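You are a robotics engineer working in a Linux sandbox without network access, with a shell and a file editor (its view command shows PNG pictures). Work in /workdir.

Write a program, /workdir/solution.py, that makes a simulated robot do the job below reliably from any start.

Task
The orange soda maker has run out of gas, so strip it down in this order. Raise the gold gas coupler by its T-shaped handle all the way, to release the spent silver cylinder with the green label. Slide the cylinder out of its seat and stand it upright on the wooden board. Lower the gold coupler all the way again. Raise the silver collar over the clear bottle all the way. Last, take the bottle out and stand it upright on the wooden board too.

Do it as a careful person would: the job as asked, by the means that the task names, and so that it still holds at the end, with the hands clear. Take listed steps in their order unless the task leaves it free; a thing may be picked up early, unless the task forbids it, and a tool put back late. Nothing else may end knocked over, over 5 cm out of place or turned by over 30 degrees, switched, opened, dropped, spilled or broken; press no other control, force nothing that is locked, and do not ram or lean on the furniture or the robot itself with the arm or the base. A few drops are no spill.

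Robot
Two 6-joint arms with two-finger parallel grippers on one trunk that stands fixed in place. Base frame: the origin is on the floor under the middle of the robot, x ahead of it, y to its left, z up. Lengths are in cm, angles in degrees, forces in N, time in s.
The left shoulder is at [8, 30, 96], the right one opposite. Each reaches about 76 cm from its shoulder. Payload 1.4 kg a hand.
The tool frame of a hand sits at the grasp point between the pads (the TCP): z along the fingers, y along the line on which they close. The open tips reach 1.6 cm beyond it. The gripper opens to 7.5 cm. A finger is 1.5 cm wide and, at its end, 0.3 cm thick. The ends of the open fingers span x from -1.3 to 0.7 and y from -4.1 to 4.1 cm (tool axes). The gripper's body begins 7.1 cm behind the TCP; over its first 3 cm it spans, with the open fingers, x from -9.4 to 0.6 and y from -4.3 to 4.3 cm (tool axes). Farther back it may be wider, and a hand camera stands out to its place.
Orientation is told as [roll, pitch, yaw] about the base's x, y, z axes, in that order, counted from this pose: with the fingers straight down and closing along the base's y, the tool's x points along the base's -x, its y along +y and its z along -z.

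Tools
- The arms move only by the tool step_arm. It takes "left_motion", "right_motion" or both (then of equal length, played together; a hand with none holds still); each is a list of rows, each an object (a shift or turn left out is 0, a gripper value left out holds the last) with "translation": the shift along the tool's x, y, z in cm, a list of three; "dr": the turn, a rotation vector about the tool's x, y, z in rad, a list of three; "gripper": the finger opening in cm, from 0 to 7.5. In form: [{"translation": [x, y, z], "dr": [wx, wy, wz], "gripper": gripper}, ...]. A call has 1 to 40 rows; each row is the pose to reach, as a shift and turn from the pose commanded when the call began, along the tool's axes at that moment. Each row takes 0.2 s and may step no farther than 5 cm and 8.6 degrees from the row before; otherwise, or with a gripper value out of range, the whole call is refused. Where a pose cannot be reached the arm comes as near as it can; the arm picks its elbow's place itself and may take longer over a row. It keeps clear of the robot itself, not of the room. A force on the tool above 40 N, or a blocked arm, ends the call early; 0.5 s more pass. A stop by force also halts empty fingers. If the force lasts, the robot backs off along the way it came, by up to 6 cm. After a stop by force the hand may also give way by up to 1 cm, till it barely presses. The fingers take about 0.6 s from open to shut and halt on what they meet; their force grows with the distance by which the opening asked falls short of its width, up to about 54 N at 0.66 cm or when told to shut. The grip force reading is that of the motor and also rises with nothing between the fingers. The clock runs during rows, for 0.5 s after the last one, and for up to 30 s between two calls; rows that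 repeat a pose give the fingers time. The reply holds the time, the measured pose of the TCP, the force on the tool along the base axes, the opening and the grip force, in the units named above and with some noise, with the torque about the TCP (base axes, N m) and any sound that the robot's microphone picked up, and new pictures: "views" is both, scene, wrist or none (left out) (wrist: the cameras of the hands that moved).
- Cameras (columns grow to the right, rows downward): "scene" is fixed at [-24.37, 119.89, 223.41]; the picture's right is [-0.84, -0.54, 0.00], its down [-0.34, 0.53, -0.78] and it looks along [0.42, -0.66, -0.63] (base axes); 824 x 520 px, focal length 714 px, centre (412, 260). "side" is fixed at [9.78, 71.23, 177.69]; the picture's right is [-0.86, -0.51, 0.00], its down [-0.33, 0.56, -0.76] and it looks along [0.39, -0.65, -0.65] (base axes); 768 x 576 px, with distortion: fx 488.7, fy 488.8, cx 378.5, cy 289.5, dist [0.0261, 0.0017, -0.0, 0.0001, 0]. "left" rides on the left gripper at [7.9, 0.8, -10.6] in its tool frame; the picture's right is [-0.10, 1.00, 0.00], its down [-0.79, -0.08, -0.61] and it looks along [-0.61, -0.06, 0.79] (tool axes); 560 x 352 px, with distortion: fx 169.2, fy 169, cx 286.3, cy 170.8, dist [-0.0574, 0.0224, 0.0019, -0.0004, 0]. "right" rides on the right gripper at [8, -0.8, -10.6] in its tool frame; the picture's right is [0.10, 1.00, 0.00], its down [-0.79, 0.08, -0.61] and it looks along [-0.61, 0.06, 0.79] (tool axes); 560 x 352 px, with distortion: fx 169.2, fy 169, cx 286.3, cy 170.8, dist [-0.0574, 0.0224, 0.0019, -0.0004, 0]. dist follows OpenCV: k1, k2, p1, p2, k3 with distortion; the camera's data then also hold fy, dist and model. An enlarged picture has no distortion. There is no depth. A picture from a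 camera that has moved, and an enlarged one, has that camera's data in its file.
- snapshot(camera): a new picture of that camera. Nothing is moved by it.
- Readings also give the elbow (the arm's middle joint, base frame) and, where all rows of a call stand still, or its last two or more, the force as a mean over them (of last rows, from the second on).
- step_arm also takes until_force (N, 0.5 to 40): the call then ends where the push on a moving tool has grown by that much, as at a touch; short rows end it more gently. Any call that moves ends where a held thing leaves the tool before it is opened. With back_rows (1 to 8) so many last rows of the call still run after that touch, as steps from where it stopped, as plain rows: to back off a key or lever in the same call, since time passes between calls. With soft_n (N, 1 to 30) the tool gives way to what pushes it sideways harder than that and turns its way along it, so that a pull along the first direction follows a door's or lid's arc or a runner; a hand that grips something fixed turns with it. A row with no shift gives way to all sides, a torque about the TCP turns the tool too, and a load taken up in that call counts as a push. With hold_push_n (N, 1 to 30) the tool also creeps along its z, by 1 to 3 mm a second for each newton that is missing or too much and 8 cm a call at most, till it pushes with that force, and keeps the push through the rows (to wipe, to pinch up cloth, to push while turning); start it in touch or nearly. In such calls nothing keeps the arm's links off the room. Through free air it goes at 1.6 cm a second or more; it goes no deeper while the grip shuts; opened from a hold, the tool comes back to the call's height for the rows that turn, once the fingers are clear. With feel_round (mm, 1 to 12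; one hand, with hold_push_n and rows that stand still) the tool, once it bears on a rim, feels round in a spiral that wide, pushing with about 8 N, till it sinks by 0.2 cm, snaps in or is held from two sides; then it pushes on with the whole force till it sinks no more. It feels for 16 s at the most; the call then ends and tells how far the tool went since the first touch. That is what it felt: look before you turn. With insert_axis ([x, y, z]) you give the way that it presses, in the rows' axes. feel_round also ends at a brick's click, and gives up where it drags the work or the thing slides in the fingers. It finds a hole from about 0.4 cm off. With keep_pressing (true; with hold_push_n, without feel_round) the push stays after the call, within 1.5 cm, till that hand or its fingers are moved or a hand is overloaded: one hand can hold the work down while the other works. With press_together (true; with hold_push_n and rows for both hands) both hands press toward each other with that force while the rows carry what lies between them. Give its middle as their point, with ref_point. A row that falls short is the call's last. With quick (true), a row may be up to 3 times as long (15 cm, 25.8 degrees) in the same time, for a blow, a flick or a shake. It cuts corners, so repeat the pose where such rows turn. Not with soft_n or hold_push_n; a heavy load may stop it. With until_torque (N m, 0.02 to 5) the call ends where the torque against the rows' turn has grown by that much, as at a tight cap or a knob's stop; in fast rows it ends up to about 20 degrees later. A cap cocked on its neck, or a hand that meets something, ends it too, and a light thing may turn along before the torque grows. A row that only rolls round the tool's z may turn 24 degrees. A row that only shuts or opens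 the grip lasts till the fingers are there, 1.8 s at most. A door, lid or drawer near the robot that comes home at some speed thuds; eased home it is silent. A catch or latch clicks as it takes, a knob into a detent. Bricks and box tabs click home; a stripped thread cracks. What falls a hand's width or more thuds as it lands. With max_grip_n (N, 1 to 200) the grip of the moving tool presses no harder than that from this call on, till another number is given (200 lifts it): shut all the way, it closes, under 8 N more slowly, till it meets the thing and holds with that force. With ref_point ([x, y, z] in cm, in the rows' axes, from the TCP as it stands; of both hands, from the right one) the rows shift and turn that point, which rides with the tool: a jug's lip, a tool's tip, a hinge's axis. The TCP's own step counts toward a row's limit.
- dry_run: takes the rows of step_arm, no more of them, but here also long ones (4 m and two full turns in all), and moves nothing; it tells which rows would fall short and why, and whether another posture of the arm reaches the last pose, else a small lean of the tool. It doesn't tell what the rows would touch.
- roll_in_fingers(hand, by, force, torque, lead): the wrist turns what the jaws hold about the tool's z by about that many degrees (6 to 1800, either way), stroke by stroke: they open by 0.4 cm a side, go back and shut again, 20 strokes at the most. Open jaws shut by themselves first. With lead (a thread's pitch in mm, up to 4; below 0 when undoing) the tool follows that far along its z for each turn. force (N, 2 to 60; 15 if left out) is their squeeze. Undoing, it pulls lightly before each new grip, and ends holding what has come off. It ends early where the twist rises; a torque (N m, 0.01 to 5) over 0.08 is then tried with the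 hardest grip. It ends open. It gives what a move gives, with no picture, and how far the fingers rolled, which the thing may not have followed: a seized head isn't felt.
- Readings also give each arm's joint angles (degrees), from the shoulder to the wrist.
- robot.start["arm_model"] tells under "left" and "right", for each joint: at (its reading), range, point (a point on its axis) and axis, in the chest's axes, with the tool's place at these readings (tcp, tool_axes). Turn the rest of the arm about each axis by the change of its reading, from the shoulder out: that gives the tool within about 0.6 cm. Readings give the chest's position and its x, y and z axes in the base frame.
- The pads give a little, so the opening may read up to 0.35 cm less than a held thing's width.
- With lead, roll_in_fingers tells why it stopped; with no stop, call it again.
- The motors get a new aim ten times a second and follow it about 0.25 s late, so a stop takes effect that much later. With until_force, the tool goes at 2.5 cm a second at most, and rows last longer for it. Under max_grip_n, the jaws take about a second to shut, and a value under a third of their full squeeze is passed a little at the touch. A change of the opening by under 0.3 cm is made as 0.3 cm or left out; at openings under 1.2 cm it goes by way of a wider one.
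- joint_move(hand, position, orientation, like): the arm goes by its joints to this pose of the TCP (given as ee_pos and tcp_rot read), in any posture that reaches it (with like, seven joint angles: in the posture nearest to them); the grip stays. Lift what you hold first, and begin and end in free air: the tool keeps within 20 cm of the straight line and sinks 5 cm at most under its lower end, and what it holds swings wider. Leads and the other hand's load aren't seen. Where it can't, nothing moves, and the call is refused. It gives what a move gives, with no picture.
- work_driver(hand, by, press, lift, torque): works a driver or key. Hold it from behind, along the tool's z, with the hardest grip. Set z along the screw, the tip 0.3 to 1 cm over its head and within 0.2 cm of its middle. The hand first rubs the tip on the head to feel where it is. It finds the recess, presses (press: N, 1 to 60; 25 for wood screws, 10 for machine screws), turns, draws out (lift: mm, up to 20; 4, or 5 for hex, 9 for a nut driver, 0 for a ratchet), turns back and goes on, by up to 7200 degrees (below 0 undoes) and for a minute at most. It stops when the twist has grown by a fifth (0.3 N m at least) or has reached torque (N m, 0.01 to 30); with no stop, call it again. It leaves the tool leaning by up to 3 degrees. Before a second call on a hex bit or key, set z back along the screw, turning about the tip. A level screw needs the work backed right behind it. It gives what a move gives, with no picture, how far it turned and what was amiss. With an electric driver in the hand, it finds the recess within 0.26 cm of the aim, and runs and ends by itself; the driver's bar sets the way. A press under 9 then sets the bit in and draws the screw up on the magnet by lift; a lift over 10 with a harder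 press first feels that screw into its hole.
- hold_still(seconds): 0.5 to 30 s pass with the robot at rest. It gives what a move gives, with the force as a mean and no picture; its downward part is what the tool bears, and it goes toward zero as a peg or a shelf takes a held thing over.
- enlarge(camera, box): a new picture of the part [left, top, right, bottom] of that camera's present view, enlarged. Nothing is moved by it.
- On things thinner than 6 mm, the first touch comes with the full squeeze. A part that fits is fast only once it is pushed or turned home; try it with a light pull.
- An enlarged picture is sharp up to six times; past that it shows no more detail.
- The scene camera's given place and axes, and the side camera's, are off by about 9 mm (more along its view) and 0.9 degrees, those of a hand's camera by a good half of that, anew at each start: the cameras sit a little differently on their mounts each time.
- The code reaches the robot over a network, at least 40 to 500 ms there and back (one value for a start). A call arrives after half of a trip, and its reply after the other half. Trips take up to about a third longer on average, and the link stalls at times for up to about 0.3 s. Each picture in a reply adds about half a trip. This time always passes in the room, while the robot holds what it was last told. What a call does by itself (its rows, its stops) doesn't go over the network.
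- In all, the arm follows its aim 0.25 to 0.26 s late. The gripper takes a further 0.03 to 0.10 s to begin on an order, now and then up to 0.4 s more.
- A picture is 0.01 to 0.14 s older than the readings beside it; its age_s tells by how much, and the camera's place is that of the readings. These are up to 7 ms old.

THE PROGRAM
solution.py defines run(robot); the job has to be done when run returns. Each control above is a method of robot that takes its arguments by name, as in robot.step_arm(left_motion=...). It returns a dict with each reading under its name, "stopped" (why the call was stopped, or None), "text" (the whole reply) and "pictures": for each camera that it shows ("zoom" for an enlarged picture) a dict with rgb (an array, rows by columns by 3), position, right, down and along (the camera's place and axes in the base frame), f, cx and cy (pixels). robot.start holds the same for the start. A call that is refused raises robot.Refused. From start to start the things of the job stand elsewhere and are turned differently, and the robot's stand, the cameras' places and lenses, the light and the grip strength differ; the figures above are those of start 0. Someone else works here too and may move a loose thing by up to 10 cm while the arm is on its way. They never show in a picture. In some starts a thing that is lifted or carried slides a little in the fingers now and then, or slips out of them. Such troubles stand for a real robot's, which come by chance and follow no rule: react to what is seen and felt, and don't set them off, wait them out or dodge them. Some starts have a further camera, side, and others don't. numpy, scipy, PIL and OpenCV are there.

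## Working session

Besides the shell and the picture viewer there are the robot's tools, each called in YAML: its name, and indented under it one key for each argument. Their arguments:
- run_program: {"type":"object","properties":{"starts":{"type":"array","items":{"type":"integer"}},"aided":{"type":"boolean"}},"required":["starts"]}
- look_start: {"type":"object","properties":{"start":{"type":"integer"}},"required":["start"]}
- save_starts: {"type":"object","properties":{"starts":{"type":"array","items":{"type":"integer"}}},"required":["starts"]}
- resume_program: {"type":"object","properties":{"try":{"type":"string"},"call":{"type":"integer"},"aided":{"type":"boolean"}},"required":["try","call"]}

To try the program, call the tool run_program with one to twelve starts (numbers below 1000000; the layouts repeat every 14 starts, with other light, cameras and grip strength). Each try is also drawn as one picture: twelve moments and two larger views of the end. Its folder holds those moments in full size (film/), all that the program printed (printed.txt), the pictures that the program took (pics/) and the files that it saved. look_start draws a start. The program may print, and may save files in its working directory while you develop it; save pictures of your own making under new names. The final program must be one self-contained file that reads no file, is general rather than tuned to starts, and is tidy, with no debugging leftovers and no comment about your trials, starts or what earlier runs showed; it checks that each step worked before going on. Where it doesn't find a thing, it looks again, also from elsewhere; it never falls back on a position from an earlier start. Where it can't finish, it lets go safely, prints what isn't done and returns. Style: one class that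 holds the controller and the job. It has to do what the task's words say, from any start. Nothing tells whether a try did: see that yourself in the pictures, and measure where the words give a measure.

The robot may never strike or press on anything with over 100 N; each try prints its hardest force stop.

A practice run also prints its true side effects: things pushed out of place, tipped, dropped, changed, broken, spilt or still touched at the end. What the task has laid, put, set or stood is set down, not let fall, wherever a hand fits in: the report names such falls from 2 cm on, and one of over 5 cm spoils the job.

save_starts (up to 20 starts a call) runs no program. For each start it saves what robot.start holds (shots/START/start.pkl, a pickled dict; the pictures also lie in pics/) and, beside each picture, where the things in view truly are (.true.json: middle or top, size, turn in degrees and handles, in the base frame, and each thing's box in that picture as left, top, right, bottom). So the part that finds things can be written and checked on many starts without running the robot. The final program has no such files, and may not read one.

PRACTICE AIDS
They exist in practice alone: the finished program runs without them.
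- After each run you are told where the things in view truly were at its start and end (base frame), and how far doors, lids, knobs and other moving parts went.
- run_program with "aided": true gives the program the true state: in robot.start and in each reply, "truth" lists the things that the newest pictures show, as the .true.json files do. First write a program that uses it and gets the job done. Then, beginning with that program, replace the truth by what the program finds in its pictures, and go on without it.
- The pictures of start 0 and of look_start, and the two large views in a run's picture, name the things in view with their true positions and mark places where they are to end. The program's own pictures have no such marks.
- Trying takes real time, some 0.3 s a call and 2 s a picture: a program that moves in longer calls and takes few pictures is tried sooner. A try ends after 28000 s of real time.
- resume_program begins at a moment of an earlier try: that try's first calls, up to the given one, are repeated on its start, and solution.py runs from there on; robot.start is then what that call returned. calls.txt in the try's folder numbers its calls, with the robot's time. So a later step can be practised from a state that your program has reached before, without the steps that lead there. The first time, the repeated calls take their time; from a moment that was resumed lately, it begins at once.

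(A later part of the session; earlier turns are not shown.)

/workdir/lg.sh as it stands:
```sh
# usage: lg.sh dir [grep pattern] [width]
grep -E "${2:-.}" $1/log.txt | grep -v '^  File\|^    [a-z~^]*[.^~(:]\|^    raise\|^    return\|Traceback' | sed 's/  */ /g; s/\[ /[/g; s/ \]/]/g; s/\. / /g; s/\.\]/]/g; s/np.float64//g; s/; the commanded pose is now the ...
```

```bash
            self.grasp(helper, "column", self.COLUMN_GRASP, heading(0, 0.2), [12])
        self.overview(hand)
        self.grasp(hand, name, frame(self.raised[name] * Z) @ grasp, way, [10, 5])
        at_stop = self.drive(hand, name, height, helper)
        self.let_go(hand)
        if helper:
            self.let_go(helper)
            self.park(helper)
        seen = self.find_slider(name)
        if at_stop and abs(seen - height) < 0.7:
            self.raised[name] = height
        else:
            self.raised[name] = float(np.clip(seen, 0.1, TRAVEL[name] - 0.1))
            raise Setback(f"the {name} stopped short")

    # ------------------------------------------------------------ the loose things

    def pick(self, hand, name, yaw, dip=0.0):
        """Grasp a standing thing."""
        goal = frame(self.standing[name] + GRASP_HEIGHT[name] * Z, hand_axes(yaw, dip))
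        self.unseen.add(name)
        self.grasp(hand, name, goal, heading(yaw, 0.0 if dip else 0.2), [14, 7])
        pose, foot = self.pose(hand), self.standing.pop(name)
        self.held[hand] = (name, np.linalg.inv(pose) @ frame(np.r_[pose[:2, 3], foot[2]]))
        self.find_held(hand)

    def holding(self, hand, foot, yaw):
        """The hand's pose, pointing along a yaw, that has the held thing upright with its foot at a place."""
        seat = self.held[hand][1]
        own_yaw = np.degrees(np.arctan2(seat[2, 1], seat[2, 0]))
        return frame(foot, turn(Z, yaw - own_yaw)) @ np.linalg.inv(seat)

    def foot(self, hand):
        return (self.pose(hand) @ self.held[hand][1])[:3, 3]

    def yaw(self, hand):
        x, y = self.pose(hand)[:2, 2]
        return np.degrees(np.arctan2(y, x))

    def weigh(self, hand, pose):
        """Learn the held thing's weight from a move up and a move down, so that friction cancels."""
        name, misses = self.held[hand][0], []
        for rise in (1.0, -1.0):
            goal = frame(rise * Z) @ pose
            self.hop(hand, (goal, self.weight[name], 3))
            misses.append((goal - self.pose(hand))[2, 3])
        self.weight[name] += np.mean(misses) / self.sag(hand)

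    def carry(self, hand, way, place, final_yaw):
        """Take the held thing's weight, lead its foot along a way and set it down gently on a place."""
        foot, yaw, weight = self.foot(hand), self.yaw(hand), self.weight[self.held[hand][0]]
        stages = [(self.holding(hand, foot, yaw), weight - 2, 5)] if self.load(hand) < weight - 4 else []
        way = np.array([foot, *way, place + 2 * Z])
        lengths = np.linalg.norm(np.diff(way, axis=0), axis=1)
        for point, length, share in zip(way[1:], lengths, np.cumsum(lengths) / lengths.sum()):
            count = 3 + int(length * min(0.5, (23 - 3 * len(lengths)) / lengths.sum()))
            stages.append((self.holding(hand, point, yaw + share * (final_yaw - yaw)), weight, count))
        final = self.holding(hand, place, final_yaw)
        self.hop(hand, *stages, (frame(-Z) @ final, weight, 6), (final, -1.0, 6))

    def release(self, hand):
        """Right the thing that has been set down, and let go of it."""
        self.find_held(hand)
        self.hop(hand, (self.holding(hand, self.foot(hand), self.yaw(hand)), -1.0, 3))
        self.relax(hand)
        self.standing[self.held[hand][0]] = self.ground(self.foot(hand))
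        self.let_go(hand)

    def carry_to_board(self, hand, way, slant):
        """Carry the held thing onto the board, and let go once the board is seen to be under it."""
        name = self.held[hand][0]
        for _ in range(3):
            place = self.place_for(name)
            self.carry(hand, way, place, self.facing(hand, place) + slant)
            self.find_board([self.fixed_view(camera) for camera in self.sight])
            if self.on_board(name, self.foot(hand)):
                break
            way = [np.r_[self.foot(hand)[:2], BOARD_SIZE[2] + 2]]
        self.release(hand)

    def unseat_cylinder(self, hand):
        """Lean the cylinder until its valve clears the coupler, and draw it up out of its cup."""
        yaw = self.facing(hand, SEAT["cylinder"]) + 43
        self.overview(hand)
        self.pick(hand, "cylinder", yaw)
        foot, weight = self.foot(hand), self.weight["cylinder"]
        leaning = motion_of(turns(7, foot, [X])[0]) @ self.holding(hand, foot, yaw)
        self.reach(hand, leaning, pace=0.6, spin=2.0)
        outside = self.holding(hand, OUTSIDE, self.facing(hand, OUTSIDE) + 45)
        self.hop(hand, (leaning, weight - 2, 5), (frame([0, -1.3, 7.0]) @ leaning, weight, 9),
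                 (frame([-3, -7, 7.0]) @ leaning, weight, 6), (frame(2 * Z) @ outside, weight, 5),
                 (outside, weight, 3))
        self.weigh(hand, outside)
        self.find_held(hand)

    def stand_cylinder(self):
        """Bring the cylinder one stage on: by the right hand to the wayside, by the left to the board."""
        foot = self.standing["cylinder"]
        if foot[1] > WAYSIDE[1] - 5:
            self.pick("left", "cylinder", self.facing("left", foot) - 30)
            foot = self.foot("left")
            self.carry_to_board("left", [[*foot[:2], 4.5], [foot[0], max(foot[1], 20), 4.5]], -42)
            return
        if self.seated("cylinder"):
            self.unseat_cylinder("right")
        else:
            self.pick("right", "cylinder", self.facing("right", foot) + 35)
        foot = self.foot("right")
        self.carry("right", [[*foot[:2], 2.5], [WAYSIDE[0], foot[1] + 2, 2.0]], WAYSIDE, 65)
        self.release("right")

    def stand_bottle(self):
        """Lift the bottle a little, lead it out sideways from under the collar and onto the board."""
        hand, foot = "left", self.standing["bottle"]
        self.overview(hand)
        self.pick(hand, "bottle", -10 if self.seated("bottle") else self.facing(hand, foot), dip=-12)
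        foot = self.foot(hand)
        self.reach(hand, self.holding(hand, foot + 1.7 * Z, self.yaw(hand)), pace=1.0)
        self.weight["bottle"] = self.load(hand)
        way = [[min(foot[0], x), y, z] for x, y, z in ((-1.0, 11.0, 3.4), (-2.5, 17.0, 4.0)) if y > foot[1]]
        self.carry_to_board(hand, way, 0)

    # ------------------------------------------------------------ the job

    def put_down(self, hand):
        """After a setback, stand the held thing on the nearest steady place, unless it has slipped out."""
        name, foot = self.held[hand][0], self.foot(hand)
        if self.reading[hand + "_grip_width"] > WIDTH[name] - 1.0:
            lane = [[WAYSIDE[0], y, 0.0] for y in range(-20, 8)] if name == "cylinder" else []
            places = np.vstack([SEAT[name], *lane, self.board_places()])
            place = places[np.linalg.norm((places - foot)[:, :2], axis=1).argmin()]
            with suppress(Setback):
                if np.linalg.norm((place - foot)[:2]) > 1.5:
                    self.carry(hand, [np.r_[foot[:2], max(foot[2], place[2] + 1.5)]], place, self.yaw(hand))
                self.hop(hand, (self.holding(hand, place, self.yaw(hand)), -1.0, 8))
        self.standing[name] = self.ground(self.foot(hand))

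    def clear_hands(self):
        """Let go of whatever the hands hold, and move them out of the way."""
        for hand in list(self.way_out):
            if hand in self.held:
                self.put_down(hand)
            self.relax(hand)
            self.let_go(hand)
        self.park(*self.SIDE)

    def open_steps(self):
        """The steps that are still to be done, in their order."""
        placed_well = {name: name in self.standing and name not in self.unseen
                       and self.on_board(name, self.standing[name]) for name in SEAT}
        if placed_well["cylinder"] and self.seated("bottle"):
            placed_well["cylinder"] = np.linalg.norm(self.standing["cylinder"] - self.place_for("cylinder")) < 7
        steps = [("raise the gas coupler", partial(self.move_slider, "coupler", TRAVEL["coupler"]),
                  self.seated("cylinder") and self.raised["coupler"] < TRAVEL["coupler"]),
                 ("stand the cylinder on the board", self.stand_cylinder, not placed_well["cylinder"]),
                 ("lower the gas coupler", partial(self.move_slider, "coupler", 0.0),
                  self.seated("cylinder") or self.raised["coupler"] > 0),
                 ("raise the collar", partial(self.move_slider, "collar", TRAVEL["collar"]),
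                  self.raised["collar"] < TRAVEL["collar"]),
                 ("stand the bottle on the board", self.stand_bottle, not placed_well["bottle"])]
        return [(words, action) for words, action, needed in steps if needed]

    def run(self):
        self.steer({hand: [frame([30, 30 * side, 100], hand_axes(0, 90)), self.park_pose(hand)]
                    for hand, side in self.SIDE.items()})
        self.parked = set(self.SIDE)
        for _ in range(self.MOST_ROUNDS):
            try:
                self.clear_hands()
                self.survey()
                steps = self.open_steps()
                if not steps:
                    print("The soda maker is stripped down.")
                    return
                steps[0][1]()
            except (Setback, self.robot.Refused) as setback:
                print("Setback:", setback)
        with suppress(Setback, self.robot.Refused):
            self.clear_hands()
        print("Not done:", "; ".join(words for words, _ in self.open_steps()))
E
python3 - <<'E'
s=open('/workdir/src/1_head.py').read()
s=s.replace('import re\n','import re\nfrom contextlib import suppress\nfrom functools import partial\n')
s=s.replace('''WAYSIDE = np.array([-10.9, 7.0, 0.0])  # where the right hand leaves it for the left one
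''','''WAYSIDE = np.array([-10.9, 7.0, 0.0])  # where the right hand leaves it for the left one
BOARD_PLACE = {"cylinder": np.array([8.0, 41.0, 2.2]), "bottle": np.array([-7.0, 25.0, 2.2])}
WORK_AREA = np.array([[x, y, 0] for x in (-26, 24) for y in (-24, 60)]
                     + [[x, y, 38] for x in (-14, 10) for y in (-20, 45)])
''')
s=s.replace('''SQUEEZE = {''','''OPENING = {"coupler": (3.6, 3.0), "collar": (3.6, 3.0), "column": (7.2, 7.2),  # going in, going out
           "cylinder": (7.5, 7.5), "bottle": (6.0, 7.5)}
SQUEEZE = {''')
s=s.replace('OPEN = 7.5\n','')
s=s.replace('GOOD_FIT = 0.45\n','MOST_FORCE = 36.0\nFAIR_FIT, GOOD_FIT, SURE_FIT = 0.25, 0.45, 0.68\n')
s=s.replace('''def grid(half''','''def heading(yaw, descent=0.0):
    return turn(Z, yaw) @ X - descent * Z


def grid(half''')
open('/workdir/src/1_head.py','w').write(s)
E
cat > src/dev.py <<'E'


# ======================= development only
import pickle, time, traceback
np.set_printoptions(precision=2, suppress=True, linewidth=190)
_LOG = open('log.txt', 'w')
def log(*a, **k):
    print(*a, file=_LOG, flush=True, **k)
def ypr(R): return Rotation.from_matrix(R @ turn(Y, 90).T).as_euler('ZYX', degrees=True).round(1)
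def draw(view, solids, name):
    im = np.clip(np.exp(view['log']) - 15, 0, 255); im = (255 * (im / 255) ** .7).astype(np.uint8)
    im = cv2.resize(im, None, fx=2, fy=2, interpolation=cv2.INTER_CUBIC)
    P = outline(view, solids)[0]
    if len(P):
        for u, v in (project(view, P) * 2 + .5): cv2.circle(im, (int(u * 16), int(v * 16)), 12, (0, 255, 255), -1, cv2.LINE_AA, 4)
    cv2.imwrite(name, im[:, :, ::-1], [cv2.IMWRITE_JPEG_QUALITY, 85])
_best_fit, _make_view, _search_standing, _search_board, _search_machine = best_fit, make_view, search_standing, search_board, search_machine
JOB = []
def make_view(pic): return dict(_make_view(pic), pic=pic)
def dump(kind, view, **k):
    s = JOB[0]; s.fits += 1; name = '%s%03d_%02d' % (kind, s.n, s.fits)
    pickle.dump(dict(pic=view['pic'], pose=view['pose'], clear=view['clear'] > 0, T=dict(s.T), **k), open(name + '.pkl', 'wb'))
    return name
def best_fit(view, solids, twists, blockers=()):
    t = time.process_time(); motion, share = _best_fit(view, solids, twists, blockers)
    eye = view['pose'][:3, 3] + 13 * view['pose'][:3, 2] if view['pose'][2, 3] < 50 else np.zeros(3)
    name = dump('fit', view, solids=solids, twists=twists, blockers=blockers, motion=motion, share=share)
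    log('   %s share %.2f moved' % (name, share), (apply(motion, eye) - eye).round(1), np.degrees(rotvec(motion[:3, :3])).round(1), '%.1fs' % (time.process_time() - t))
    draw(view, placed(solids, motion), name + '.jpg')
    return motion, share
def search_standing(view, solids, near, ground, blockers):
    t = time.process_time(); foot, q = _search_standing(view, solids, near, ground, blockers); s = JOB[0]
    n = 'cylinder' if len(solids) == 3 else 'bottle'
    name = dump('thing', view, name=n, near=near, board=s.board, blockers=blockers, foot=foot, q=q, true=s.true_foot(n))
    log('   %s %s at' % (name, n), foot.round(1), 'q%.2f' % q, 'true', s.true_foot(n), '%.1fs' % (time.process_time() - t))
    return foot, q
def search_board(view, blockers):
    t = time.process_time(); b, q = _search_board(view, blockers); s = JOB[0]; T = s.T.get('wooden board')
    name = dump('board', view, blockers=blockers, board=b, q=q)
    log('   %s' % name, b[:2, 3].round(1), round(np.degrees(np.arctan2(b[1, 0], b[0, 0])) % 180), 'q%.2f' % q, 'true', s.rel(T['centre'])[:2].round(1) if T else '', round((T['yaw'] - s.T['soda maker']['yaw']) % 180) if T else '', '%.1fs' % (time.process_time() - t))
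    return b, q
def search_machine(view):
    t = time.process_time(); p, q = _search_machine(view)
    log('   machine', p[:3, 3].round(1), np.degrees(rotvec(p[:3, :3])).round(1), 'q%.2f' % q, '%.1fs' % (time.process_time() - t), JOB[0].tru()[:30])
    return p, q
class Spy:
    def __init__(s, robot): s.r = robot; s.n = 0; s.T = {}; s.note(robot.start)
    def note(s, r):
        t = r.get('truth')
        if t: s.T.update({x['name']: x for x in (t if isinstance(t, list) else t['things'])})
    def __getattr__(s, k):
        f = getattr(s.r, k)
        if k in ('start', 'Refused'): return f
        def g(**a):
            r = f(**a); s.n += 1; s.note(r); return r
        return g
class Dev(SodaMakerJob):
    fits = 0
    n = property(lambda s: s.robot.n); T = property(lambda s: s.robot.T)
    def __init__(s, robot):
        JOB.append(s); super().__init__(Spy(robot))
    def rel(s, p):
        m = s.T['soda maker']; return turn(Z, 180 - m['yaw']) @ (np.array(p) - m['centre'] + 18.5 * Z)
    def true_foot(s, n):
        k, h = {'cylinder': ('gas cylinder', 13.6), 'bottle': ('soda bottle', 11.25)}[n]
        return (s.rel(s.T[k]['centre']) - h * Z).round(1) if k in s.T and 'soda maker' in s.T else None
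    def tru(s):
        T = s.T
        if 'soda maker' not in T: return ''
        return '| m%st%s y%s cp %s col %s cyl%st%s bot%st%s' % (np.array(T['soda maker']['centre'])[:2].round(1), T['soda maker']['tilt'], round(T['soda maker']['yaw'] % 360 - 180), T.get('gas coupler', {}).get('now'), T.get('soda maker collar', {}).get('now'), s.true_foot('cylinder'), T.get('gas cylinder', {}).get('tilt'), s.true_foot('bottle'), T.get('soda bottle', {}).get('tilt'))
    def step(s, rows, **o):
        r = super().step(rows, **o)
        extra = [l[:250] for l in r['text'].split('\n') if not l.startswith(('time', 'left_', 'right_', 'chest', 'stopped', 'stops so', 'truth')) and 'joints allow' not in l and l.strip()]
        for hand in rows:
            P = s.pose(hand) if s.machine is not None else s.read_pose(hand); last = rows[hand][-1]
            lag = difference(s.read_pose(hand), s.aim[hand] @ frame(last.get('translation', [0, 0, 0]), Rotation.from_rotvec(last.get('dr', [0, 0, 0])).as_matrix()))
            log('%d %.0fs %s n%d' % (s.n, r['time'], hand[0], len(rows[hand])), P[:3, 3].round(1), ypr(P[:3, :3]).round().astype(int), 'lag', lag[:3].round(1), 'F%s w%.2f' % (np.array(r[hand + '_ft_force']).round().astype(int), r[hand + '_grip_width']), ('!! %s %s' % (r['stopped'] or '', extra or '')) if r['stopped'] or extra else '', s.tru())
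        return r
def _trace(name):
    f = getattr(SodaMakerJob, name)
    def g(s, *a, **k):
        if name not in ('hop', 'find_held', 'find_standing', 'weigh'): log('>>', name, *[x.round(1) if isinstance(x, np.ndarray) else round(x, 1) if isinstance(x, float) else x for x in a if isinstance(x, (str, float, int)) or (isinstance(x, np.ndarray) and x.ndim == 1 and name == 'carry')], '@%d' % s.n)
        try: r = f(s, *a, **k)
        except Setback as e: log('!! setback in', name, e); raise
        if name == 'find_slider': log('   seen %.2f' % r, s.tru())
        if name == 'drive': log('   done drive', r, {k: round(v, 2) for k, v in s.raised.items()}, s.effort, s.tru())
        if name in ('release', 'pick', 'weigh', 'hop', 'put_down'): log('   done', name, {k: round(float(v), 1) for k, v in s.weight.items()} if name in ('weigh',) else '', *[s.foot(h).round(1) for h in s.held], s.tru())
        if name == 'find_standing': log('   standing', s.standing[a[1]].round(1), s.tru())
        return r
    setattr(Dev, name, g)
for _n in ('grasp', 'drive', 'pick', 'release', 'weigh', 'hop', 'carry', 'put_down', 'survey', 'find_standing', 'find_slider', 'find_machine', 'find_held', 'stand_cylinder', 'stand_bottle', 'move_slider'): _trace(_n)
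def run(robot):
    try: Dev(robot).run()
    except Exception: log('!!', traceback.format_exc()); print('CRASH', traceback.format_exc()[-600:])
E
sh mk.sh
```

```text
(no output)
```

run_program:
  starts: [3,9]
  aided: true

```text
start 3: the program ran to its end; ended at 554 s after 315 calls; force stops 1, the hardest at 40 N; side effects: soda maker was pushed out of place; picture: runs/024_start3/film.png
truly, at the start (base frame, cm): gas coupler middle [60.7, -17.5, 121.3], slid to -0.0 (shut 0.0, open 5.2); gas cylinder middle [63.0, -17.5, 106.2], turned 180.0 degrees; wooden board middle [62.1, 24.8, 92.1], turned -180.0 degrees; soda maker collar middle [63.0, -1.6, 116.6], slid to 4.5 (shut 0.0, open 4.5); soda bottle middle [63.0, -2.8, 103.8], turned 180.0 degrees; dish cloth middle [58.2, -53.2, 91.1], its own corners [[48.8, -43.4, 91.1], [48.3, -62.1, 91.1], [67.1, -62.7, 91.1], [67.6, -44.1, 91.1]], 100% lying open; candle drawer middle [70.4, -42.0, 76.9], slid to 0.0 (shut 0.0, open 41.0); ice drawer middle [73.0, -43.0, 95.5], slid to 0.0 (shut 0.0, open 14.0); ice button middle [67.5, -37.0, 113.0], slid to -0.0 (shut 0.0, open 0.2); soda maker middle [63.0, -9.0, 109.5], turned 180.0 degrees; cutlery drawer middle [70.7, 23.0, 77.1], slid to 0.0 (shut 0.0, open 41.0); milk jug middle [65.3, 52.1, 96.0], turned -80.0 degrees
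truly, at the end (base frame, cm): gas coupler middle [66.5, -18.9, 121.3], slid to -0.0 (shut 0.0, open 5.2); gas cylinder middle [68.9, 29.1, 106.8], turned -145.0 degrees; wooden board middle [62.1, 24.8, 92.1], turned -180.0 degrees; soda maker collar middle [68.3, -2.9, 121.0], slid to 0.08 (shut 0.0, open 4.5); soda bottle middle [57.7, 18.4, 104.4], turned -126.0 degrees
truly, parts that move: gas coupler slides from 0 (shut) to 52 (open) mm: -0 at the start, -0 to 52 on the way, -0 at the end; soda maker collar slides from 0 (shut) to 45 (open) mm: 45 at the start, 0 to 45 on the way, 0.8 at the end; candle drawer slides from 0 (shut) to 410 (open) mm: 0 at the start, 0 to 0 on the way, 0 at the end; ice drawer slides from 0 (shut) to 140 (open) mm: 0 at the start, 0 to 0 on the way, 0 at the end; ice button slides from 0 (shut) to 2 (open) mm: -0 at the start, -0 to -0 on the way, -0 at the end; cutlery drawer slides from 0 (shut) to 410 (open) mm: 0 at the start, 0 to 0 on the way, 0 at the end; fizz button slides from 0 (shut) to 2 (open) mm: -0 at the start, -0 to -0 on the way, -0 at the end; froth button slides from 0 (shut) to 2 (open) mm: -0 at the start, -0 to -0 on the way, -0 at the end
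Setback: stopped in row 15 (right hand): the held thing left the tool; the commanded pose is now the measured one
Setback: the cylinder does not stand where it was
Setback: the fingers missed the cylinder
Setback: stopped in row 10 (left hand): the held thing left the tool; the commanded pose is now the measured one
Setback: the fingers missed the column
The soda maker is stripped down.

start 9: the program ran to its end; ended at 943 s after 516 calls; force stops 0; side effects: none; picture: runs/024_start9/film.png
truly, at the start (base frame, cm): gas coupler middle [50.7, -17.5, 121.3], slid to -0.0 (shut 0.0, open 5.2); gas cylinder middle [53.0, -17.5, 106.2], turned 180.0 degrees; wooden board middle [52.9, 25.5, 92.1], turned 89.0 degrees; soda maker collar middle [53.0, -1.6, 116.6], slid to 4.5 (shut 0.0, open 4.5); soda bottle middle [53.0, -2.8, 103.8], turned 180.0 degrees; dish cloth middle [48.2, -53.2, 91.1], its own corners [[38.8, -43.4, 91.1], [38.3, -62.1, 91.1], [57.1, -62.7, 91.1], [57.6, -44.1, 91.1]], 100% lying open; cutlery drawer middle [60.7, 23.0, 77.1], slid to 0.0 (shut 0.0, open 41.0); candle drawer middle [60.4, -42.0, 76.9], slid to 0.0 (shut 0.0, open 41.0); milk jug middle [55.3, 52.1, 96.0], turned -80.0 degrees; ice drawer middle [63.0, -43.0, 95.5], slid to 0.0 (shut 0.0, open 14.0); ice button middle [57.5, -37.0, 113.0], slid to -0.0 (shut 0.0, open 0.2); soda maker middle [53.0, -9.0, 109.5], turned 180.0 degrees; wrapping drawer middle [60.7, 23.0, 61.2], slid to 0.0 (shut 0.0, open 41.0); ice maker middle [74.0, -43.0, 104.5], turned -90.0 degrees
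truly, at the end (base frame, cm): gas coupler middle [51.3, -20.1, 121.3], slid to -0.0 (shut 0.0, open 5.2); gas cylinder middle [59.0, 29.7, 106.8], turned -143.0 degrees; wooden board middle [52.9, 25.5, 92.1], turned 89.0 degrees; soda maker collar middle [55.9, -4.6, 121.1], slid to 0.01 (shut 0.0, open 4.5); soda bottle middle [54.7, 11.9, 104.5], turned 174.0 degrees; milk jug middle [55.3, 52.1, 96.0], turned -80.0 degrees; dish cloth middle [48.2, -53.2, 91.1], its own corners [[38.8, -43.4, 91.1], [38.3, -62.1, 91.1], [57.1, -62.7, 91.1], [57.6, -44.1, 91.1]], 100% lying open
truly, parts that move: gas coupler slides from 0 (shut) to 52 (open) mm: -0 at the start, -0 to 52 on the way, -0 at the end; soda maker collar slides from 0 (shut) to 45 (open) mm: 45 at the start, -0 to 45 on the way, 0.1 at the end; cutlery drawer slides from 0 (shut) to 410 (open) mm: 0 at the start, 0 to 0 on the way, 0 at the end; candle drawer slides from 0 (shut) to 410 (open) mm: 0 at the start, 0 to 0 on the way, 0 at the end; ice drawer slides from 0 (shut) to 140 (open) mm: 0 at the start, 0 to 0 on the way, 0 at the end; ice button slides from 0 (shut) to 2 (open) mm: -0 at the start, -0 to -0 on the way, -0 at the end; wrapping drawer slides from 0 (shut) to 410 (open) mm: 0 at the start, 0 to 0 on the way, 0 at the end; fizz button slides from 0 (shut) to 2 (open) mm: -0 at the start, -0 to -0 on the way, -0 at the end
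Setback: the collar stopped short
Setback: the left hand's camera does not see the machine where it was
Setback: the left hand's camera does not see the machine where it was
Setback: the fingers missed the collar
Setback: the fingers missed the collar
Setback: the fingers missed the collar
Setback: the collar stopped short
The soda maker is stripped down.
```

```bash
cd /workdir; sh lg.sh runs/024_start3 '^>>|!!|done|thing|board|standing|seen|machine' 210 | cut -c1-210 | head -120
```

```text
>> survey @1
>> find_machine @1
 machine [61.5 -8 91.9] [0.4 0.5 0.4] q0.71 0.2s | m[63 -9]t0 y0 cp -0.0 col 
 machine [62.5 -9.3 91.8] [-0.3 -0 -0.4] q0.63 0.2s | m[63 -9]t0 y0 cp -0.0 col 
 board005_03 [-0.7 33.5] 0 q0.89 true [-0.9 33.8] 0 0.1s
 board005_04 [-0.9 33.7] 0 q0.84 true [-0.9 33.8] 0 0.1s
>> move_slider coupler 5.2 @5
>> grasp left column @8
>> grasp right coupler @22
>> drive right coupler 5.2 left @35
47 90s r n19 [-5.1 -9.3 35.2] [52 4 -91] lag [0 0.6 2.1] F[-5 2 -8] w1.28 !! stopped in row 10 (right hand): the force on the tool passed its limit at 40 N (the readings are from after the stop) | m[62.6 -10]t0
47 90s l n19 [-3.5 -2.8 11.6] [-2 -4 0] lag [0.4 1.5 -4] F[-5 4 -1] w5.28 !! stopped in row 10 (right hand): the force on the tool passed its limit at 40 N (the readings are from after the stop) | m[62.6 -10]t0
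 done drive True {'coupler': 5.2, 'collar': 0.0} {'coupler': 27.0, 'collar': 6.0} | m[62.6 -10]t0 y-3 cp 5.2 col 4.5 cyl[-0.1 -8.5 1.6]t0 bot[-0 6.2 1.7]t0
>> find_slider coupler @53
 seen 5.18 | m[62.5 -10]t0 y-3 cp 5.2 col 4.5 cyl[0 -8.5 1.6]t0 bot[0.1 6.2 1.5]t0
>> survey @56
 board058_13 [-2.1 34.5] 3 q0.90 true [-2.2 34.7] 3 0.2s
 board058_14 [-2.2 34.6] 3 q0.87 true [-2.2 34.7] 3 0.1s
>> stand_cylinder @58
>> pick right cylinder 58.5 @61
>> grasp right cylinder @61
 done pick [0.2 -8.8 2.1] | m[62.5 -10]t0 y-3 cp 5.2 col 4.5 cyl[-0.3 -8.4 1.7]t1 bot[0.1 6.2 1.5]t0
80 145s r n28 [-1 -12 32] [58 -13 -7] lag [-7.3 -5.1 -8.7] F[1 1 0] w0.00 !! stopped in row 15 (right hand): the held thing left the tool | m[62.5 -10]t0 y-3 cp 5.2 col 4.5 cyl[-0.6 -8.4 1.7]t2 bot[-0 6.2 1.5]t
!! setback in hop stopped in row 15 (right hand): the held thing left the tool
!! setback in stand_cylinder stopped in row 15 (right hand): the held thing left the tool
>> put_down right @80
 done put_down [2 -10.3 18.7] | m[62.5 -10]t0 y-3 cp 5.2 col 4.5 cyl[-0.6 -8.4 1.7]t2 bot[-0 6.2 1.5]t0
>> survey @84
 board086_21 [-2.2 34.5] 3 q0.89 true [-2.2 34.7] 3 0.1s
 board086_22 [-2.3 34.6] 4 q0.82 true [-2.2 34.7] 3 0.1s
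 thing086_23 cylinder at [-2.4 -1.3 1.6] q0.77 true [-0.2 -8.5 1.6] 0.3s
 thing086_24 cylinder at [-0.1 -8.5 1.6] q0.90 true [-0.2 -8.5 1.6] 0.3s
>> stand_cylinder @86
>> pick right cylinder 58.8 @89
>> grasp right cylinder @89
 done pick [0.2 -8.5 2.1] | m[62.5 -10]t0 y-3 cp 5.19 col 4.5 cyl[-0.5 -8.1 1.7]t2 bot[-0 6.2 1.5]t0
 done hop [-8.9 -17.3 3.7] | m[62.4 -10]t0 y-4 cp 5.19 col 4.5 cyl[-8.6 -17.1 3]t3 bot[-0 6.2 1.5]t0
 done hop [-9.4 -17.5 3.1] | m[62.4 -10]t0 y-4 cp 5.19 col 4.5 cyl[-8.6 -17.3 2.3]t4 bot[-0 6.2 1.5]t0
 done hop [-8.9 -17.5 2.9] | m[62.4 -10]t0 y-4 cp 5.19 col 4.5 cyl[-8.6 -17.3 2.2]t2 bot[-0 6.2 1.5]t0
 done weigh {'cylinder': 13.7, 'bottle': 2.1} [-8.9 -17.5 2.9] | m[62.4 -10]t0 y-4 cp 5.19 col 4.5 cyl[-8.6 -17.3 2.2]t2 bot[-0 6.2 1.5]t0
>> carry right [-10.9 7 0] 65 @109
 done hop [-11.3 7.1 0.6] | m[62.4 -10]t0 y-4 cp 5.19 col 4.5 cyl[-12 7.2 -0]t1 bot[-0 6.2 1.5]t0
>> release right @110
 done hop [-11.2 7.3 1] | m[62.4 -10]t0 y-4 cp 5.19 col 4.5 cyl[-12 7.2 -0]t1 bot[-0 6.2 1.5]t0
 done release | m[62.4 -10]t0 y-4 cp 5.19 col 4.5 cyl[-11.7 7.3 -0]t0 bot[-0 6.2 1.5]t0
>> survey @116
 board118_33 [-2.4 34.5] 4 q0.90 true [-2.7 34.7] 4 0.1s
 board118_34 [-2.5 34.6] 4 q0.83 true [-2.7 34.7] 4 0.1s
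 thing118_35 cylinder at [-2 -2.1 1.6] q0.94 true [-11.7 7.3 -0] 0.3s
 thing118_36 cylinder at [-11.8 7.4 0] q0.88 true [-11.7 7.3 -0] 0.4s
>> stand_cylinder @118
>> pick right cylinder 58.2 @118
>> grasp right cylinder @118
!! setback in find_standing the cylinder does not stand where it was
!! setback in grasp the cylinder does not stand where it was
!! setback in pick the cylinder does not stand where it was
!! setback in stand_cylinder the cylinder does not stand where it was
>> survey @124
 board126_40 [-2.4 34.5] 4 q0.90 true [-2.7 34.7] 4 0.1s
 board126_41 [-2.5 34.6] 4 q0.82 true [-2.7 34.7] 4 0.1s
 thing126_42 cylinder at [-0.7 9.2 1.6] q0.96 true [-11.7 7.3 -0] 0.3s
 thing126_43 cylinder at [-11.8 7.4 0] q0.88 true [-11.7 7.3 -0] 0.3s
>> stand_cylinder @126
>> pick left cylinder -55.3 @126
>> grasp left cylinder @126
 standing [0.9 8.2 1.6] | m[62.4 -10]t0 y-4 cp 5.19 col 4.5 cyl[-11.7 7.3 -0]t0 bot[-0 6.2 1.5]t0
 standing [0.2 8.8 1.6] | m[62.4 -10]t0 y-4 cp 5.19 col 4.5 cyl[-11.7 7.3 -0]t0 bot[-0 6.2 1.5]t0
!! setback in grasp the fingers missed the cylinder
!! setback in pick the fingers missed the cylinder
!! setback in stand_cylinder the fingers missed the cylinder
>> survey @147
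 board149_48 [-6.7 34.5] 9 q0.90 true [-6.6 34.7] 8 0.2s
 board149_49 [-6.8 34.5] 9 q0.84 true [-6.6 34.7] 8 0.1s
 thing149_50 cylinder at [-13.6 6.6 0] q0.98 true [-13.7 6.8 -0] 0.3s
 thing149_51 cylinder at [-13.8 6.7 0] q0.91 true [-13.7 6.8 -0] 0.4s
>> stand_cylinder @149
>> pick left cylinder -57.5 @149
>> grasp left cylinder @149
 standing [-14.1 6.1 0] | m[63.8 -10.5]t0 y-8 cp 5.19 col 4.5 cyl[-13.7 6.8 -0]t0 bot[1.2 5.5 1.5]t0
 standing [-14.7 6.6 0] | m[63.8 -10.5]t0 y-8 cp 5.19 col 4.5 cyl[-13.7 6.8 -0]t0 bot[1.2 5.5 1.5]t0
 done pick [-14.6 6.1 0.1] | m[63.8 -10.5]t0 y-8 cp 5.19 col 4.5 cyl[-13.7 6.7 -0]t0 bot[1.2 5.5 1.5]t0
>> carry left [0.2 40.1 2.2] -34.0 @162
163 283s l n39 [-15.8 6.6 27.2] [-56 -8 7] lag [20.3 31.2 -11.6] F[0 1 1] w1.70 !! stopped in row 10 (left hand): the held thing left the tool | m[63.8 -10.5]t0 y-8 cp 5.19 col 4.5 cyl[-14.9 6.9 -0]t1 bot[1.2 5
!! setback in hop stopped in row 10 (left hand): the held thing left the tool
!! setback in carry stopped in row 10 (left hand): the held thing left the tool
!! setback in stand_cylinder stopped in row 10 (left hand): the held thing left the tool
>> put_down left @163
 done put_down [-13.1 5.6 13.3] | m[63.8 -10.5]t0 y-8 cp 5.19 col 4.5 cyl[-14.9 6.9 -0]t1 bot[1.2 5.5 1.5]t0
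>> survey @167
 board169_57 [-6.7 34.5] 9 q0.90 true [-6.6 34.7] 8 0.2s
 board169_58 [-6.7 34.5] 9 q0.85 true [-6.6 34.7] 8 0.2s
 thing169_59 cylinder at [-14.8 6.9 0] q0.97 true [-15 7 -0] 0.4s
 thing169_60 cylinder at [-15 6.8 0] q0.86 true [-15 7 -0] 0.4s
>> stand_cylinder @169
>> pick left cylinder -57.7 @169
>> grasp left cylinder @169
 standing [-15.6 6.8 0] | m[63.8 -10.5]t0 y-8 cp 5.19 col 4.5 cyl[-15 7 -0]t0 bot[1.2 5.5 1.5]t0
 standing [-15.7 6.4 0] | m[63.8 -10.5]t0 y-8 cp 5.19 col 4.5 cyl[-15 7 -0]t0 bot[1.2 5.5 1.5]t0
 done pick [-15.7 6.3 -0] | m[63.8 -10.5]t0 y-8 cp 5.19 col 4.5 cyl[-14.9 6.9 -0]t0 bot[1.2 5.5 1.5]t0
>> carry left [0.2 40 2.2] -34.0 @182
 done hop [-1 39.4 2.2] | m[63.8 -10.5]t0 y-8 cp 5.19 col 4.5 cyl[0.4 40.3 2.4]t4 bot[1.2 5.5 1.5]t0
 board185_64 [-6.7 34.4] 9 q0.76 true [-6.6 34.7] 8 0.2s
 board185_65 [-6.7 34.5] 9 q0.53 true [-6.6 34.7] 8 0.2s
>> release left @185
 done hop [-1 39.2 2.1] | m[63.8 -10.5]t0 y-8 cp 5.19 col 4.5 cyl[-0.1 40.1 2.3]t2 bot[1.2 5.5 1.5]t0
 done release | m[63.8 -10.5]t0 y-8 cp 5.19 col 4.5 cyl[-0.4 40 2.2]t0 bot[1.2 5.5 1.5]t0
>> survey @191
 board193_69 [-6.7 34.4] 9 q0.90 true [-6.6 34.7] 8 0.2s
 board193_70 [-6.8 34.5] 9 q0.83 true [-6.6 34.7] 8 0.1s
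 thing193_71 cylinder at [-0.6 39.8 2.2] q0.81 true [-0.4 40 2.2] 0.4s
 thing193_72 cylinder at [-0.5 39.8 2.2] q0.89 true [-0.4 40 2.2] 0.4s
>> move_slider coupler 0.0 @193
>> grasp right coupler @196
>> drive right coupler 0.0 @208
 done drive True {'coupler': 0.0, 'collar': 0.0} {'coupler': 27.0, 'collar': 6.0} | m[64.3 -10]t0 y-8 cp -0.0 col 4.5 cyl[-0.8 39.5 2.2]t0 bot[1.2 5.6 1.7]t0
>> find_slider coupler @214
 seen 0.37 | m[64.3 -10]t0 y-8 cp -0.0 col 4.5 cyl[-0.8 39.5 2.2]t0 bot[1.2 5.6 1.5]t0
>> survey @217
 board219_79 [-7.1 33.9] 8 q0.90 true [-7 34.2] 8 0.2s
 board219_80 [-7.2 33.9] 9 q0.83 true [-7 34.2] 8 0.2s
```

```bash
cd /workdir && sh lg.sh runs/024_start3 '.' 200 | awk '/survey @217/{p=1} p' | grep -v '^ board\|setback in' | cut -c1-185 | sed 's/ cp -0.0//; s/cyl\[[^]]*\]t0//' | head -64
```

```text
>> survey @217
 fit218_77 share 0.83 moved [0.4 0.6 0] [0 0 0.1] 0.3s
 fit219_78 share 0.70 moved [0.4 0.6 0] [0 0 -0] 0.4s
 thing219_81 cylinder at [-1 39.2 2.2] q0.81 true [-0.8 39.5 2.2] 0.5s
 thing219_82 cylinder at [-1 39.2 2.2] q0.89 true [-0.8 39.5 2.2] 0.4s
>> move_slider collar 4.5 @219
220 392s r n13 [-31.5 -30 22.3] [26 41 -2] lag [0.4 -0.4 0.4] F[-1 -1 0] w3.04 | m[64.3 -10]t0 y-8 col 4.5  bot[1.2 5.6 1.5]t0
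221 394s r n6 [-20.8 -18.9 20.7] [28 24 -1] lag [0.2 -0.4 -0.3] F[0 -1 1] w3.04 | m[64.3 -10]t0 y-8 col 4.5  bot[1.2 5.6 1.5]t0
222 394s r n1 [-20.8 -18.9 20.7] [28 24 -1] lag [0.2 -0.4 -0.3] F[0 -1 2] w3.04 | m[64.3 -10]t0 y-8 col 4.5  bot[1.2 5.6 1.5]t0
 fit222_83 share 0.59 moved [0.6 -0.4 -0] [0.6 -0.2 1.4] 0.3s
>> grasp right column @222
223 396s r n1 [-21.1 -18.4 20.5] [27 25 -1] lag [0 -0.4 -0] F[1 -1 2] w7.17 | m[64.3 -10]t0 y-8 col 4.5  bot[1.2 5.6 1.5]t0
224 398s r n7 [-15.6 -1.9 14.6] [0 1 0] lag [0.4 -0.4 0.2] F[-3 -4 -1] w7.17 | m[64.3 -10]t0 y-8 col 4.5  bot[1.2 5.6 1.5]t0
225 399s r n1 [-15.3 -1.8 14.9] [0 0 0] lag [0.5 -0.4 0.3] F[-3 -3 0] w7.17 | m[64.3 -10]t0 y-8 col 4.5  bot[1.2 5.6 1.5]t0
226 400s r n1 [-15.3 -1.8 14.9] [0 0 0] lag [0.5 -0.4 0.3] F[-2 -2 0] w7.17 | m[64.3 -10]t0 y-8 col 4.5  bot[1.2 5.6 1.5]t0
 fit226_84 share 0.52 moved [0.1 0.4 1.2] [1.9 -0.3 -5.1] 0.3s
227 402s r n5 [-7.3 -1.7 13.7] [0 0 0] lag [0.6 -0.4 -0.2] F[-8 -5 0] w7.17 | m[64.3 -10]t0 y-8 col 4.5  bot[1.2 5.6 1.5]t0
228 402s r n1 [-7.1 -1.7 13.5] [0 0 0] lag [0.5 -0.5 -0.4] F[-2 1 1] w7.20 | m[64.3 -10]t0 y-8 col 4.5  bot[1.2 5.6 1.5]t0
229 403s r n1 [-7.1 -1.7 13.5] [0 0 0] lag [0.5 -0.5 -0.5] F[-3 0 0] w7.17 | m[64.3 -10]t0 y-8 col 4.5  bot[1.2 5.6 1.5]t0
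230 405s r n5 [-4.3 -2.3 13.4] [-3 0 0] lag [1.6 -0.1 -1.5] F[-18 -5 2] w7.20 | m[66.2 -10.9]t0 y0 col 4.5  bot[1.3 5.7 1.5]t0
231 406s r n2 [-3.2 -2.4 13.4] [-3 -1 0] lag [1.7 0.5 -2.4] F[-15 -1 6] w7.23 | m[67.2 -11.1]t0 y1 col 4.5  bot[1.2 5.7 1.5]t0
232 407s r n2 [-2.7 -2.3 13.4] [-1 -1 0] lag [1.3 1.1 -3.3] F[-12 -1 4] w7.23 | m[67.8 -11.1]t0 y2 col 4.5  bot[1.2 5.7 1.7]t0
233 408s r n2 [-2.7 -2.2 13.4] [-1 -1 0] lag [0.9 1.6 -4.1] F[-14 -3 4] w7.23 | m[67.8 -11.1]t0 y2 col 4.5  bot[1.2 5.7 1.7]t0
234 409s r n1 [-2.7 0.3 10.4] [7 2 0] lag [0.5 -0.8 -1.1] F[0 1 2] w0.00 | m[68.7 -11]t0 y3 col 4.5  bot[1.3 5.7 1.5]t0
235 410s r n1 [-3 0.6 10.3] [7 2 -1] lag [0.2 -0.4 0.1] F[4 1 -1] w0.00 | m[68.7 -11]t0 y3 col 4.5  bot[1.3 5.7 1.5]t0
236 412s r n1 [-3.3 1.3 10.2] [8 2 0] lag [0.4 -1.1 0.1] F[1 0 1] w7.20 | m[68.7 -11]t0 y3 col 4.5  bot[1.3 5.7 1.5]t0
237 414s r n8 [-13.9 -0.6 12.5] [7 3 0] lag [0.2 -0.7 0.5] F[4 2 0] w7.20 | m[68.7 -11]t0 y3 col 4.5  bot[1.3 5.7 1.5]t0
238 420s r n27 [-44.4 -60.8 9.4] [-64 64 2] lag [-0.1 -0.5 0.2] F[-1 5 -2] w7.20 | m[68.7 -11]t0 y3 col 4.5  bot[1.3 5.7 1.5]t0
>> survey @238
 fit239_85 share 0.87 moved [4.5 -0.3 0] [0 0 11.2] 0.2s
 fit240_86 share 0.68 moved [4.5 -0.3 0] [0 0 11.2] 0.3s
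 thing240_89 cylinder at [2.3 39.9 2.2] q0.84 true [2.4 40.1 2.2] 0.4s
 thing240_90 cylinder at [2.4 39.8 2.2] q0.89 true [2.4 40.1 2.2] 0.4s
>> move_slider collar 4.5 @240
241 425s r n13 [-41.5 -21.7 22.5] [13 42 -3] lag [0.4 -0.2 0.2] F[-2 0 -5] w7.20 | m[68.7 -11]t0 y3 col 4.5  bot[1.3 5.7 1.5]t0
242 427s r n7 [-21.2 -18.8 19.8] [28 25 -1] lag [0.6 -0.4 0.5] F[-4 2 -2] w7.20 | m[68.7 -11]t0 y3 col 4.5  bot[1.3 5.7 1.5]t0
243 428s r n1 [-21.2 -18.8 19.8] [28 25 -1] lag [0.6 -0.4 0.5] F[-3 1 -4] w7.20 | m[68.7 -11]t0 y3 col 4.5  bot[1.3 5.7 1.5]t0
 fit243_91 share 0.58 moved [-0.6 0.6 1.1] [-2 1.1 -1.3] 0.3s
>> grasp right column @243
244 429s r n1 [-20.5 -19.3 18.6] [29 23 0] lag [0.6 -0.4 0.5] F[-3 1 -2] w7.20 | m[68.7 -11]t0 y3 col 4.5  bot[1.3 5.7 1.5]t0
245 432s r n7 [-15.1 -2 15] [0 0 0] lag [0.5 -0.2 0.3] F[-3 -2 2] w7.20 | m[68.7 -11]t0 y3 col 4.5  bot[1.3 5.7 1.5]t0
246 432s r n1 [-15.1 -1.7 15.1] [0 0 0] lag [0.4 -0.3 0.1] F[-3 -2 1] w7.20 | m[68.7 -11]t0 y3 col 4.5  bot[1.3 5.7 1.5]t0
247 433s r n1 [-15.1 -1.7 15.1] [0 0 0] lag [0.4 -0.4 -0.1] F[-1 -2 2] w7.20 | m[68.7 -11]t0 y3 col 4.5  bot[1.3 5.7 1.5]t0
248 434s r n1 [-15.2 -1.7 15] [0 0 0] lag [0.3 -0.4 -0.2] F[-2 -2 0] w7.20 | m[68.7 -11]t0 y3 col 4.5  bot[1.3 5.7 1.5]t0
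249 435s r n1 [-15.1 -1.7 15] [0 0 0] lag [0.3 -0.4 -0.2] F[-1 -2 -1] w7.20 | m[68.7 -11]t0 y3 col 4.5  bot[1.3 5.7 1.5]t0
 fit249_92 share 0.56 moved [0.5 -0.4 0.3] [1.8 -1.9 -0.8] 0.2s
250 437s r n5 [-7.5 -1.6 13.3] [0 0 0] lag [0.6 -0.6 -0.2] F[-2 -1 -1] w7.20 | m[68.7 -11]t0 y3 col 4.5  bot[1.3 5.7 1.5]t0
251 438s r n1 [-7.2 -1.7 13.3] [0 0 0] lag [0.6 -0.6 -0.3] F[-4 0 0] w7.20 | m[68.7 -11]t0 y3 col 4.5  bot[1.3 5.7 1.5]t0
252 439s r n5 [-3.1 -1.9 12.7] [0 0 0] lag [0.5 -0.5 -0.5] F[-7 -2 0] w7.20 | m[68.7 -11]t0 y3 col 4.5  bot[1.3 6 1.5]t0
253 440s r n1 [-3.1 -1.8 12.6] [0 0 0] lag [0.4 -0.5 -0.6] F[-3 -1 1] w7.20 | m[68.7 -11]t0 y3 col 4.5  bot[1.3 6 1.5]t0
254 442s r n1 [-3.1 -2 12.6] [0 0 0] lag [0.4 -0.3 -0.6] F[-4 -1 1] w5.31 | m[68.7 -11]t0 y3 col 4.5  bot[1.3 6 1.5]t0
255 445s l n13 [-37.5 47.6 21] [-21 34 1] lag [0.1 -0.1 0.2] F[-1 -2 -5] w7.49 | m[68.7 -11]t0 y3 col 4.5  bot[1.3 6 1.5]t0
256 448s l n13 [-21.1 15 20] [-28 25 1] lag [0.2 -0.1 0.2] F[-6 5 -6] w7.49 | m[68.7 -11]t0 y3 col 4.5  bot[1.3 6 1.5]t0
257 449s l n1 [-21.1 15 20] [-28 25 1] lag [0.2 -0.1 0.2] F[-3 3 -4] w7.49 | m[68.7 -11]t0 y3 col 4.5  bot[1.3 6 1.5]t0
 fit257_93 share 0.51 moved [0.2 0.2 0] [0.1 -0.2 -0.8] 0.3s
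>> grasp left collar @257
258 450s l n1 [-21.2 14.8 20.1] [-28 25 0] lag [0.1 -0.1 0.1] F[-3 3 -2] w3.58 | m[68.7 -11]t0 y3 col 4.5  bot[1.3 6 1.5]t0
259 454s l n16 [-8.3 18.5 25.9] [-68 -1 90] lag [0.3 -0 -0.4] F[-5 1 -3] w3.58 | m[68.7 -11]t0 y3 col 4.5  bot[1.3 6 1.5]t0
260 455s l n1 [-8.2 18.6 25.3] [-68 0 90] lag [0.3 0 -0.4] F[-7 1 -2] w3.58 | m[68.7 -11]t0 y3 col 4.5  bot[1.3 6 1.5]t0
261 456s l n1 [-8.2 18.6 25.3] [-68 0 90] lag [0.3 0 -0.4] F[-6 1 -2] w3.58 | m[68.7 -11]t0 y3 col 4.5  bot[1.3 6 1.5]t0
 fit261_94 share 0.56 moved [-0.9 -1 -2] [-2.6 1.7 -4.4] 0.3s
262 457s l n2 [-3.9 16.3 25.2] [-68 1 90] lag [0.1 -0.5 -0.3] F[-8 3 -2] w3.58 | m[68.7 -11]t0 y3 col 4.5  bot[1.4 6 1.5]t0
263 458s l n1 [-4.1 15.6 25.3] [-68 0 90] lag [0 -0.4 -0.3] F[-8 2 -1] w3.58 | m[68.7 -11]t0 y3 col 4.5  bot[1.4 6 1.5]t0
264 459s l n1 [-4.1 15.6 25.3] [-68 0 90] lag [0 -0.4 -0.3] F[-5 2 -2] w3.58 | m[68.7 -11]t0 y3 col 4.5  bot[1.4 6 1.5]t0
```

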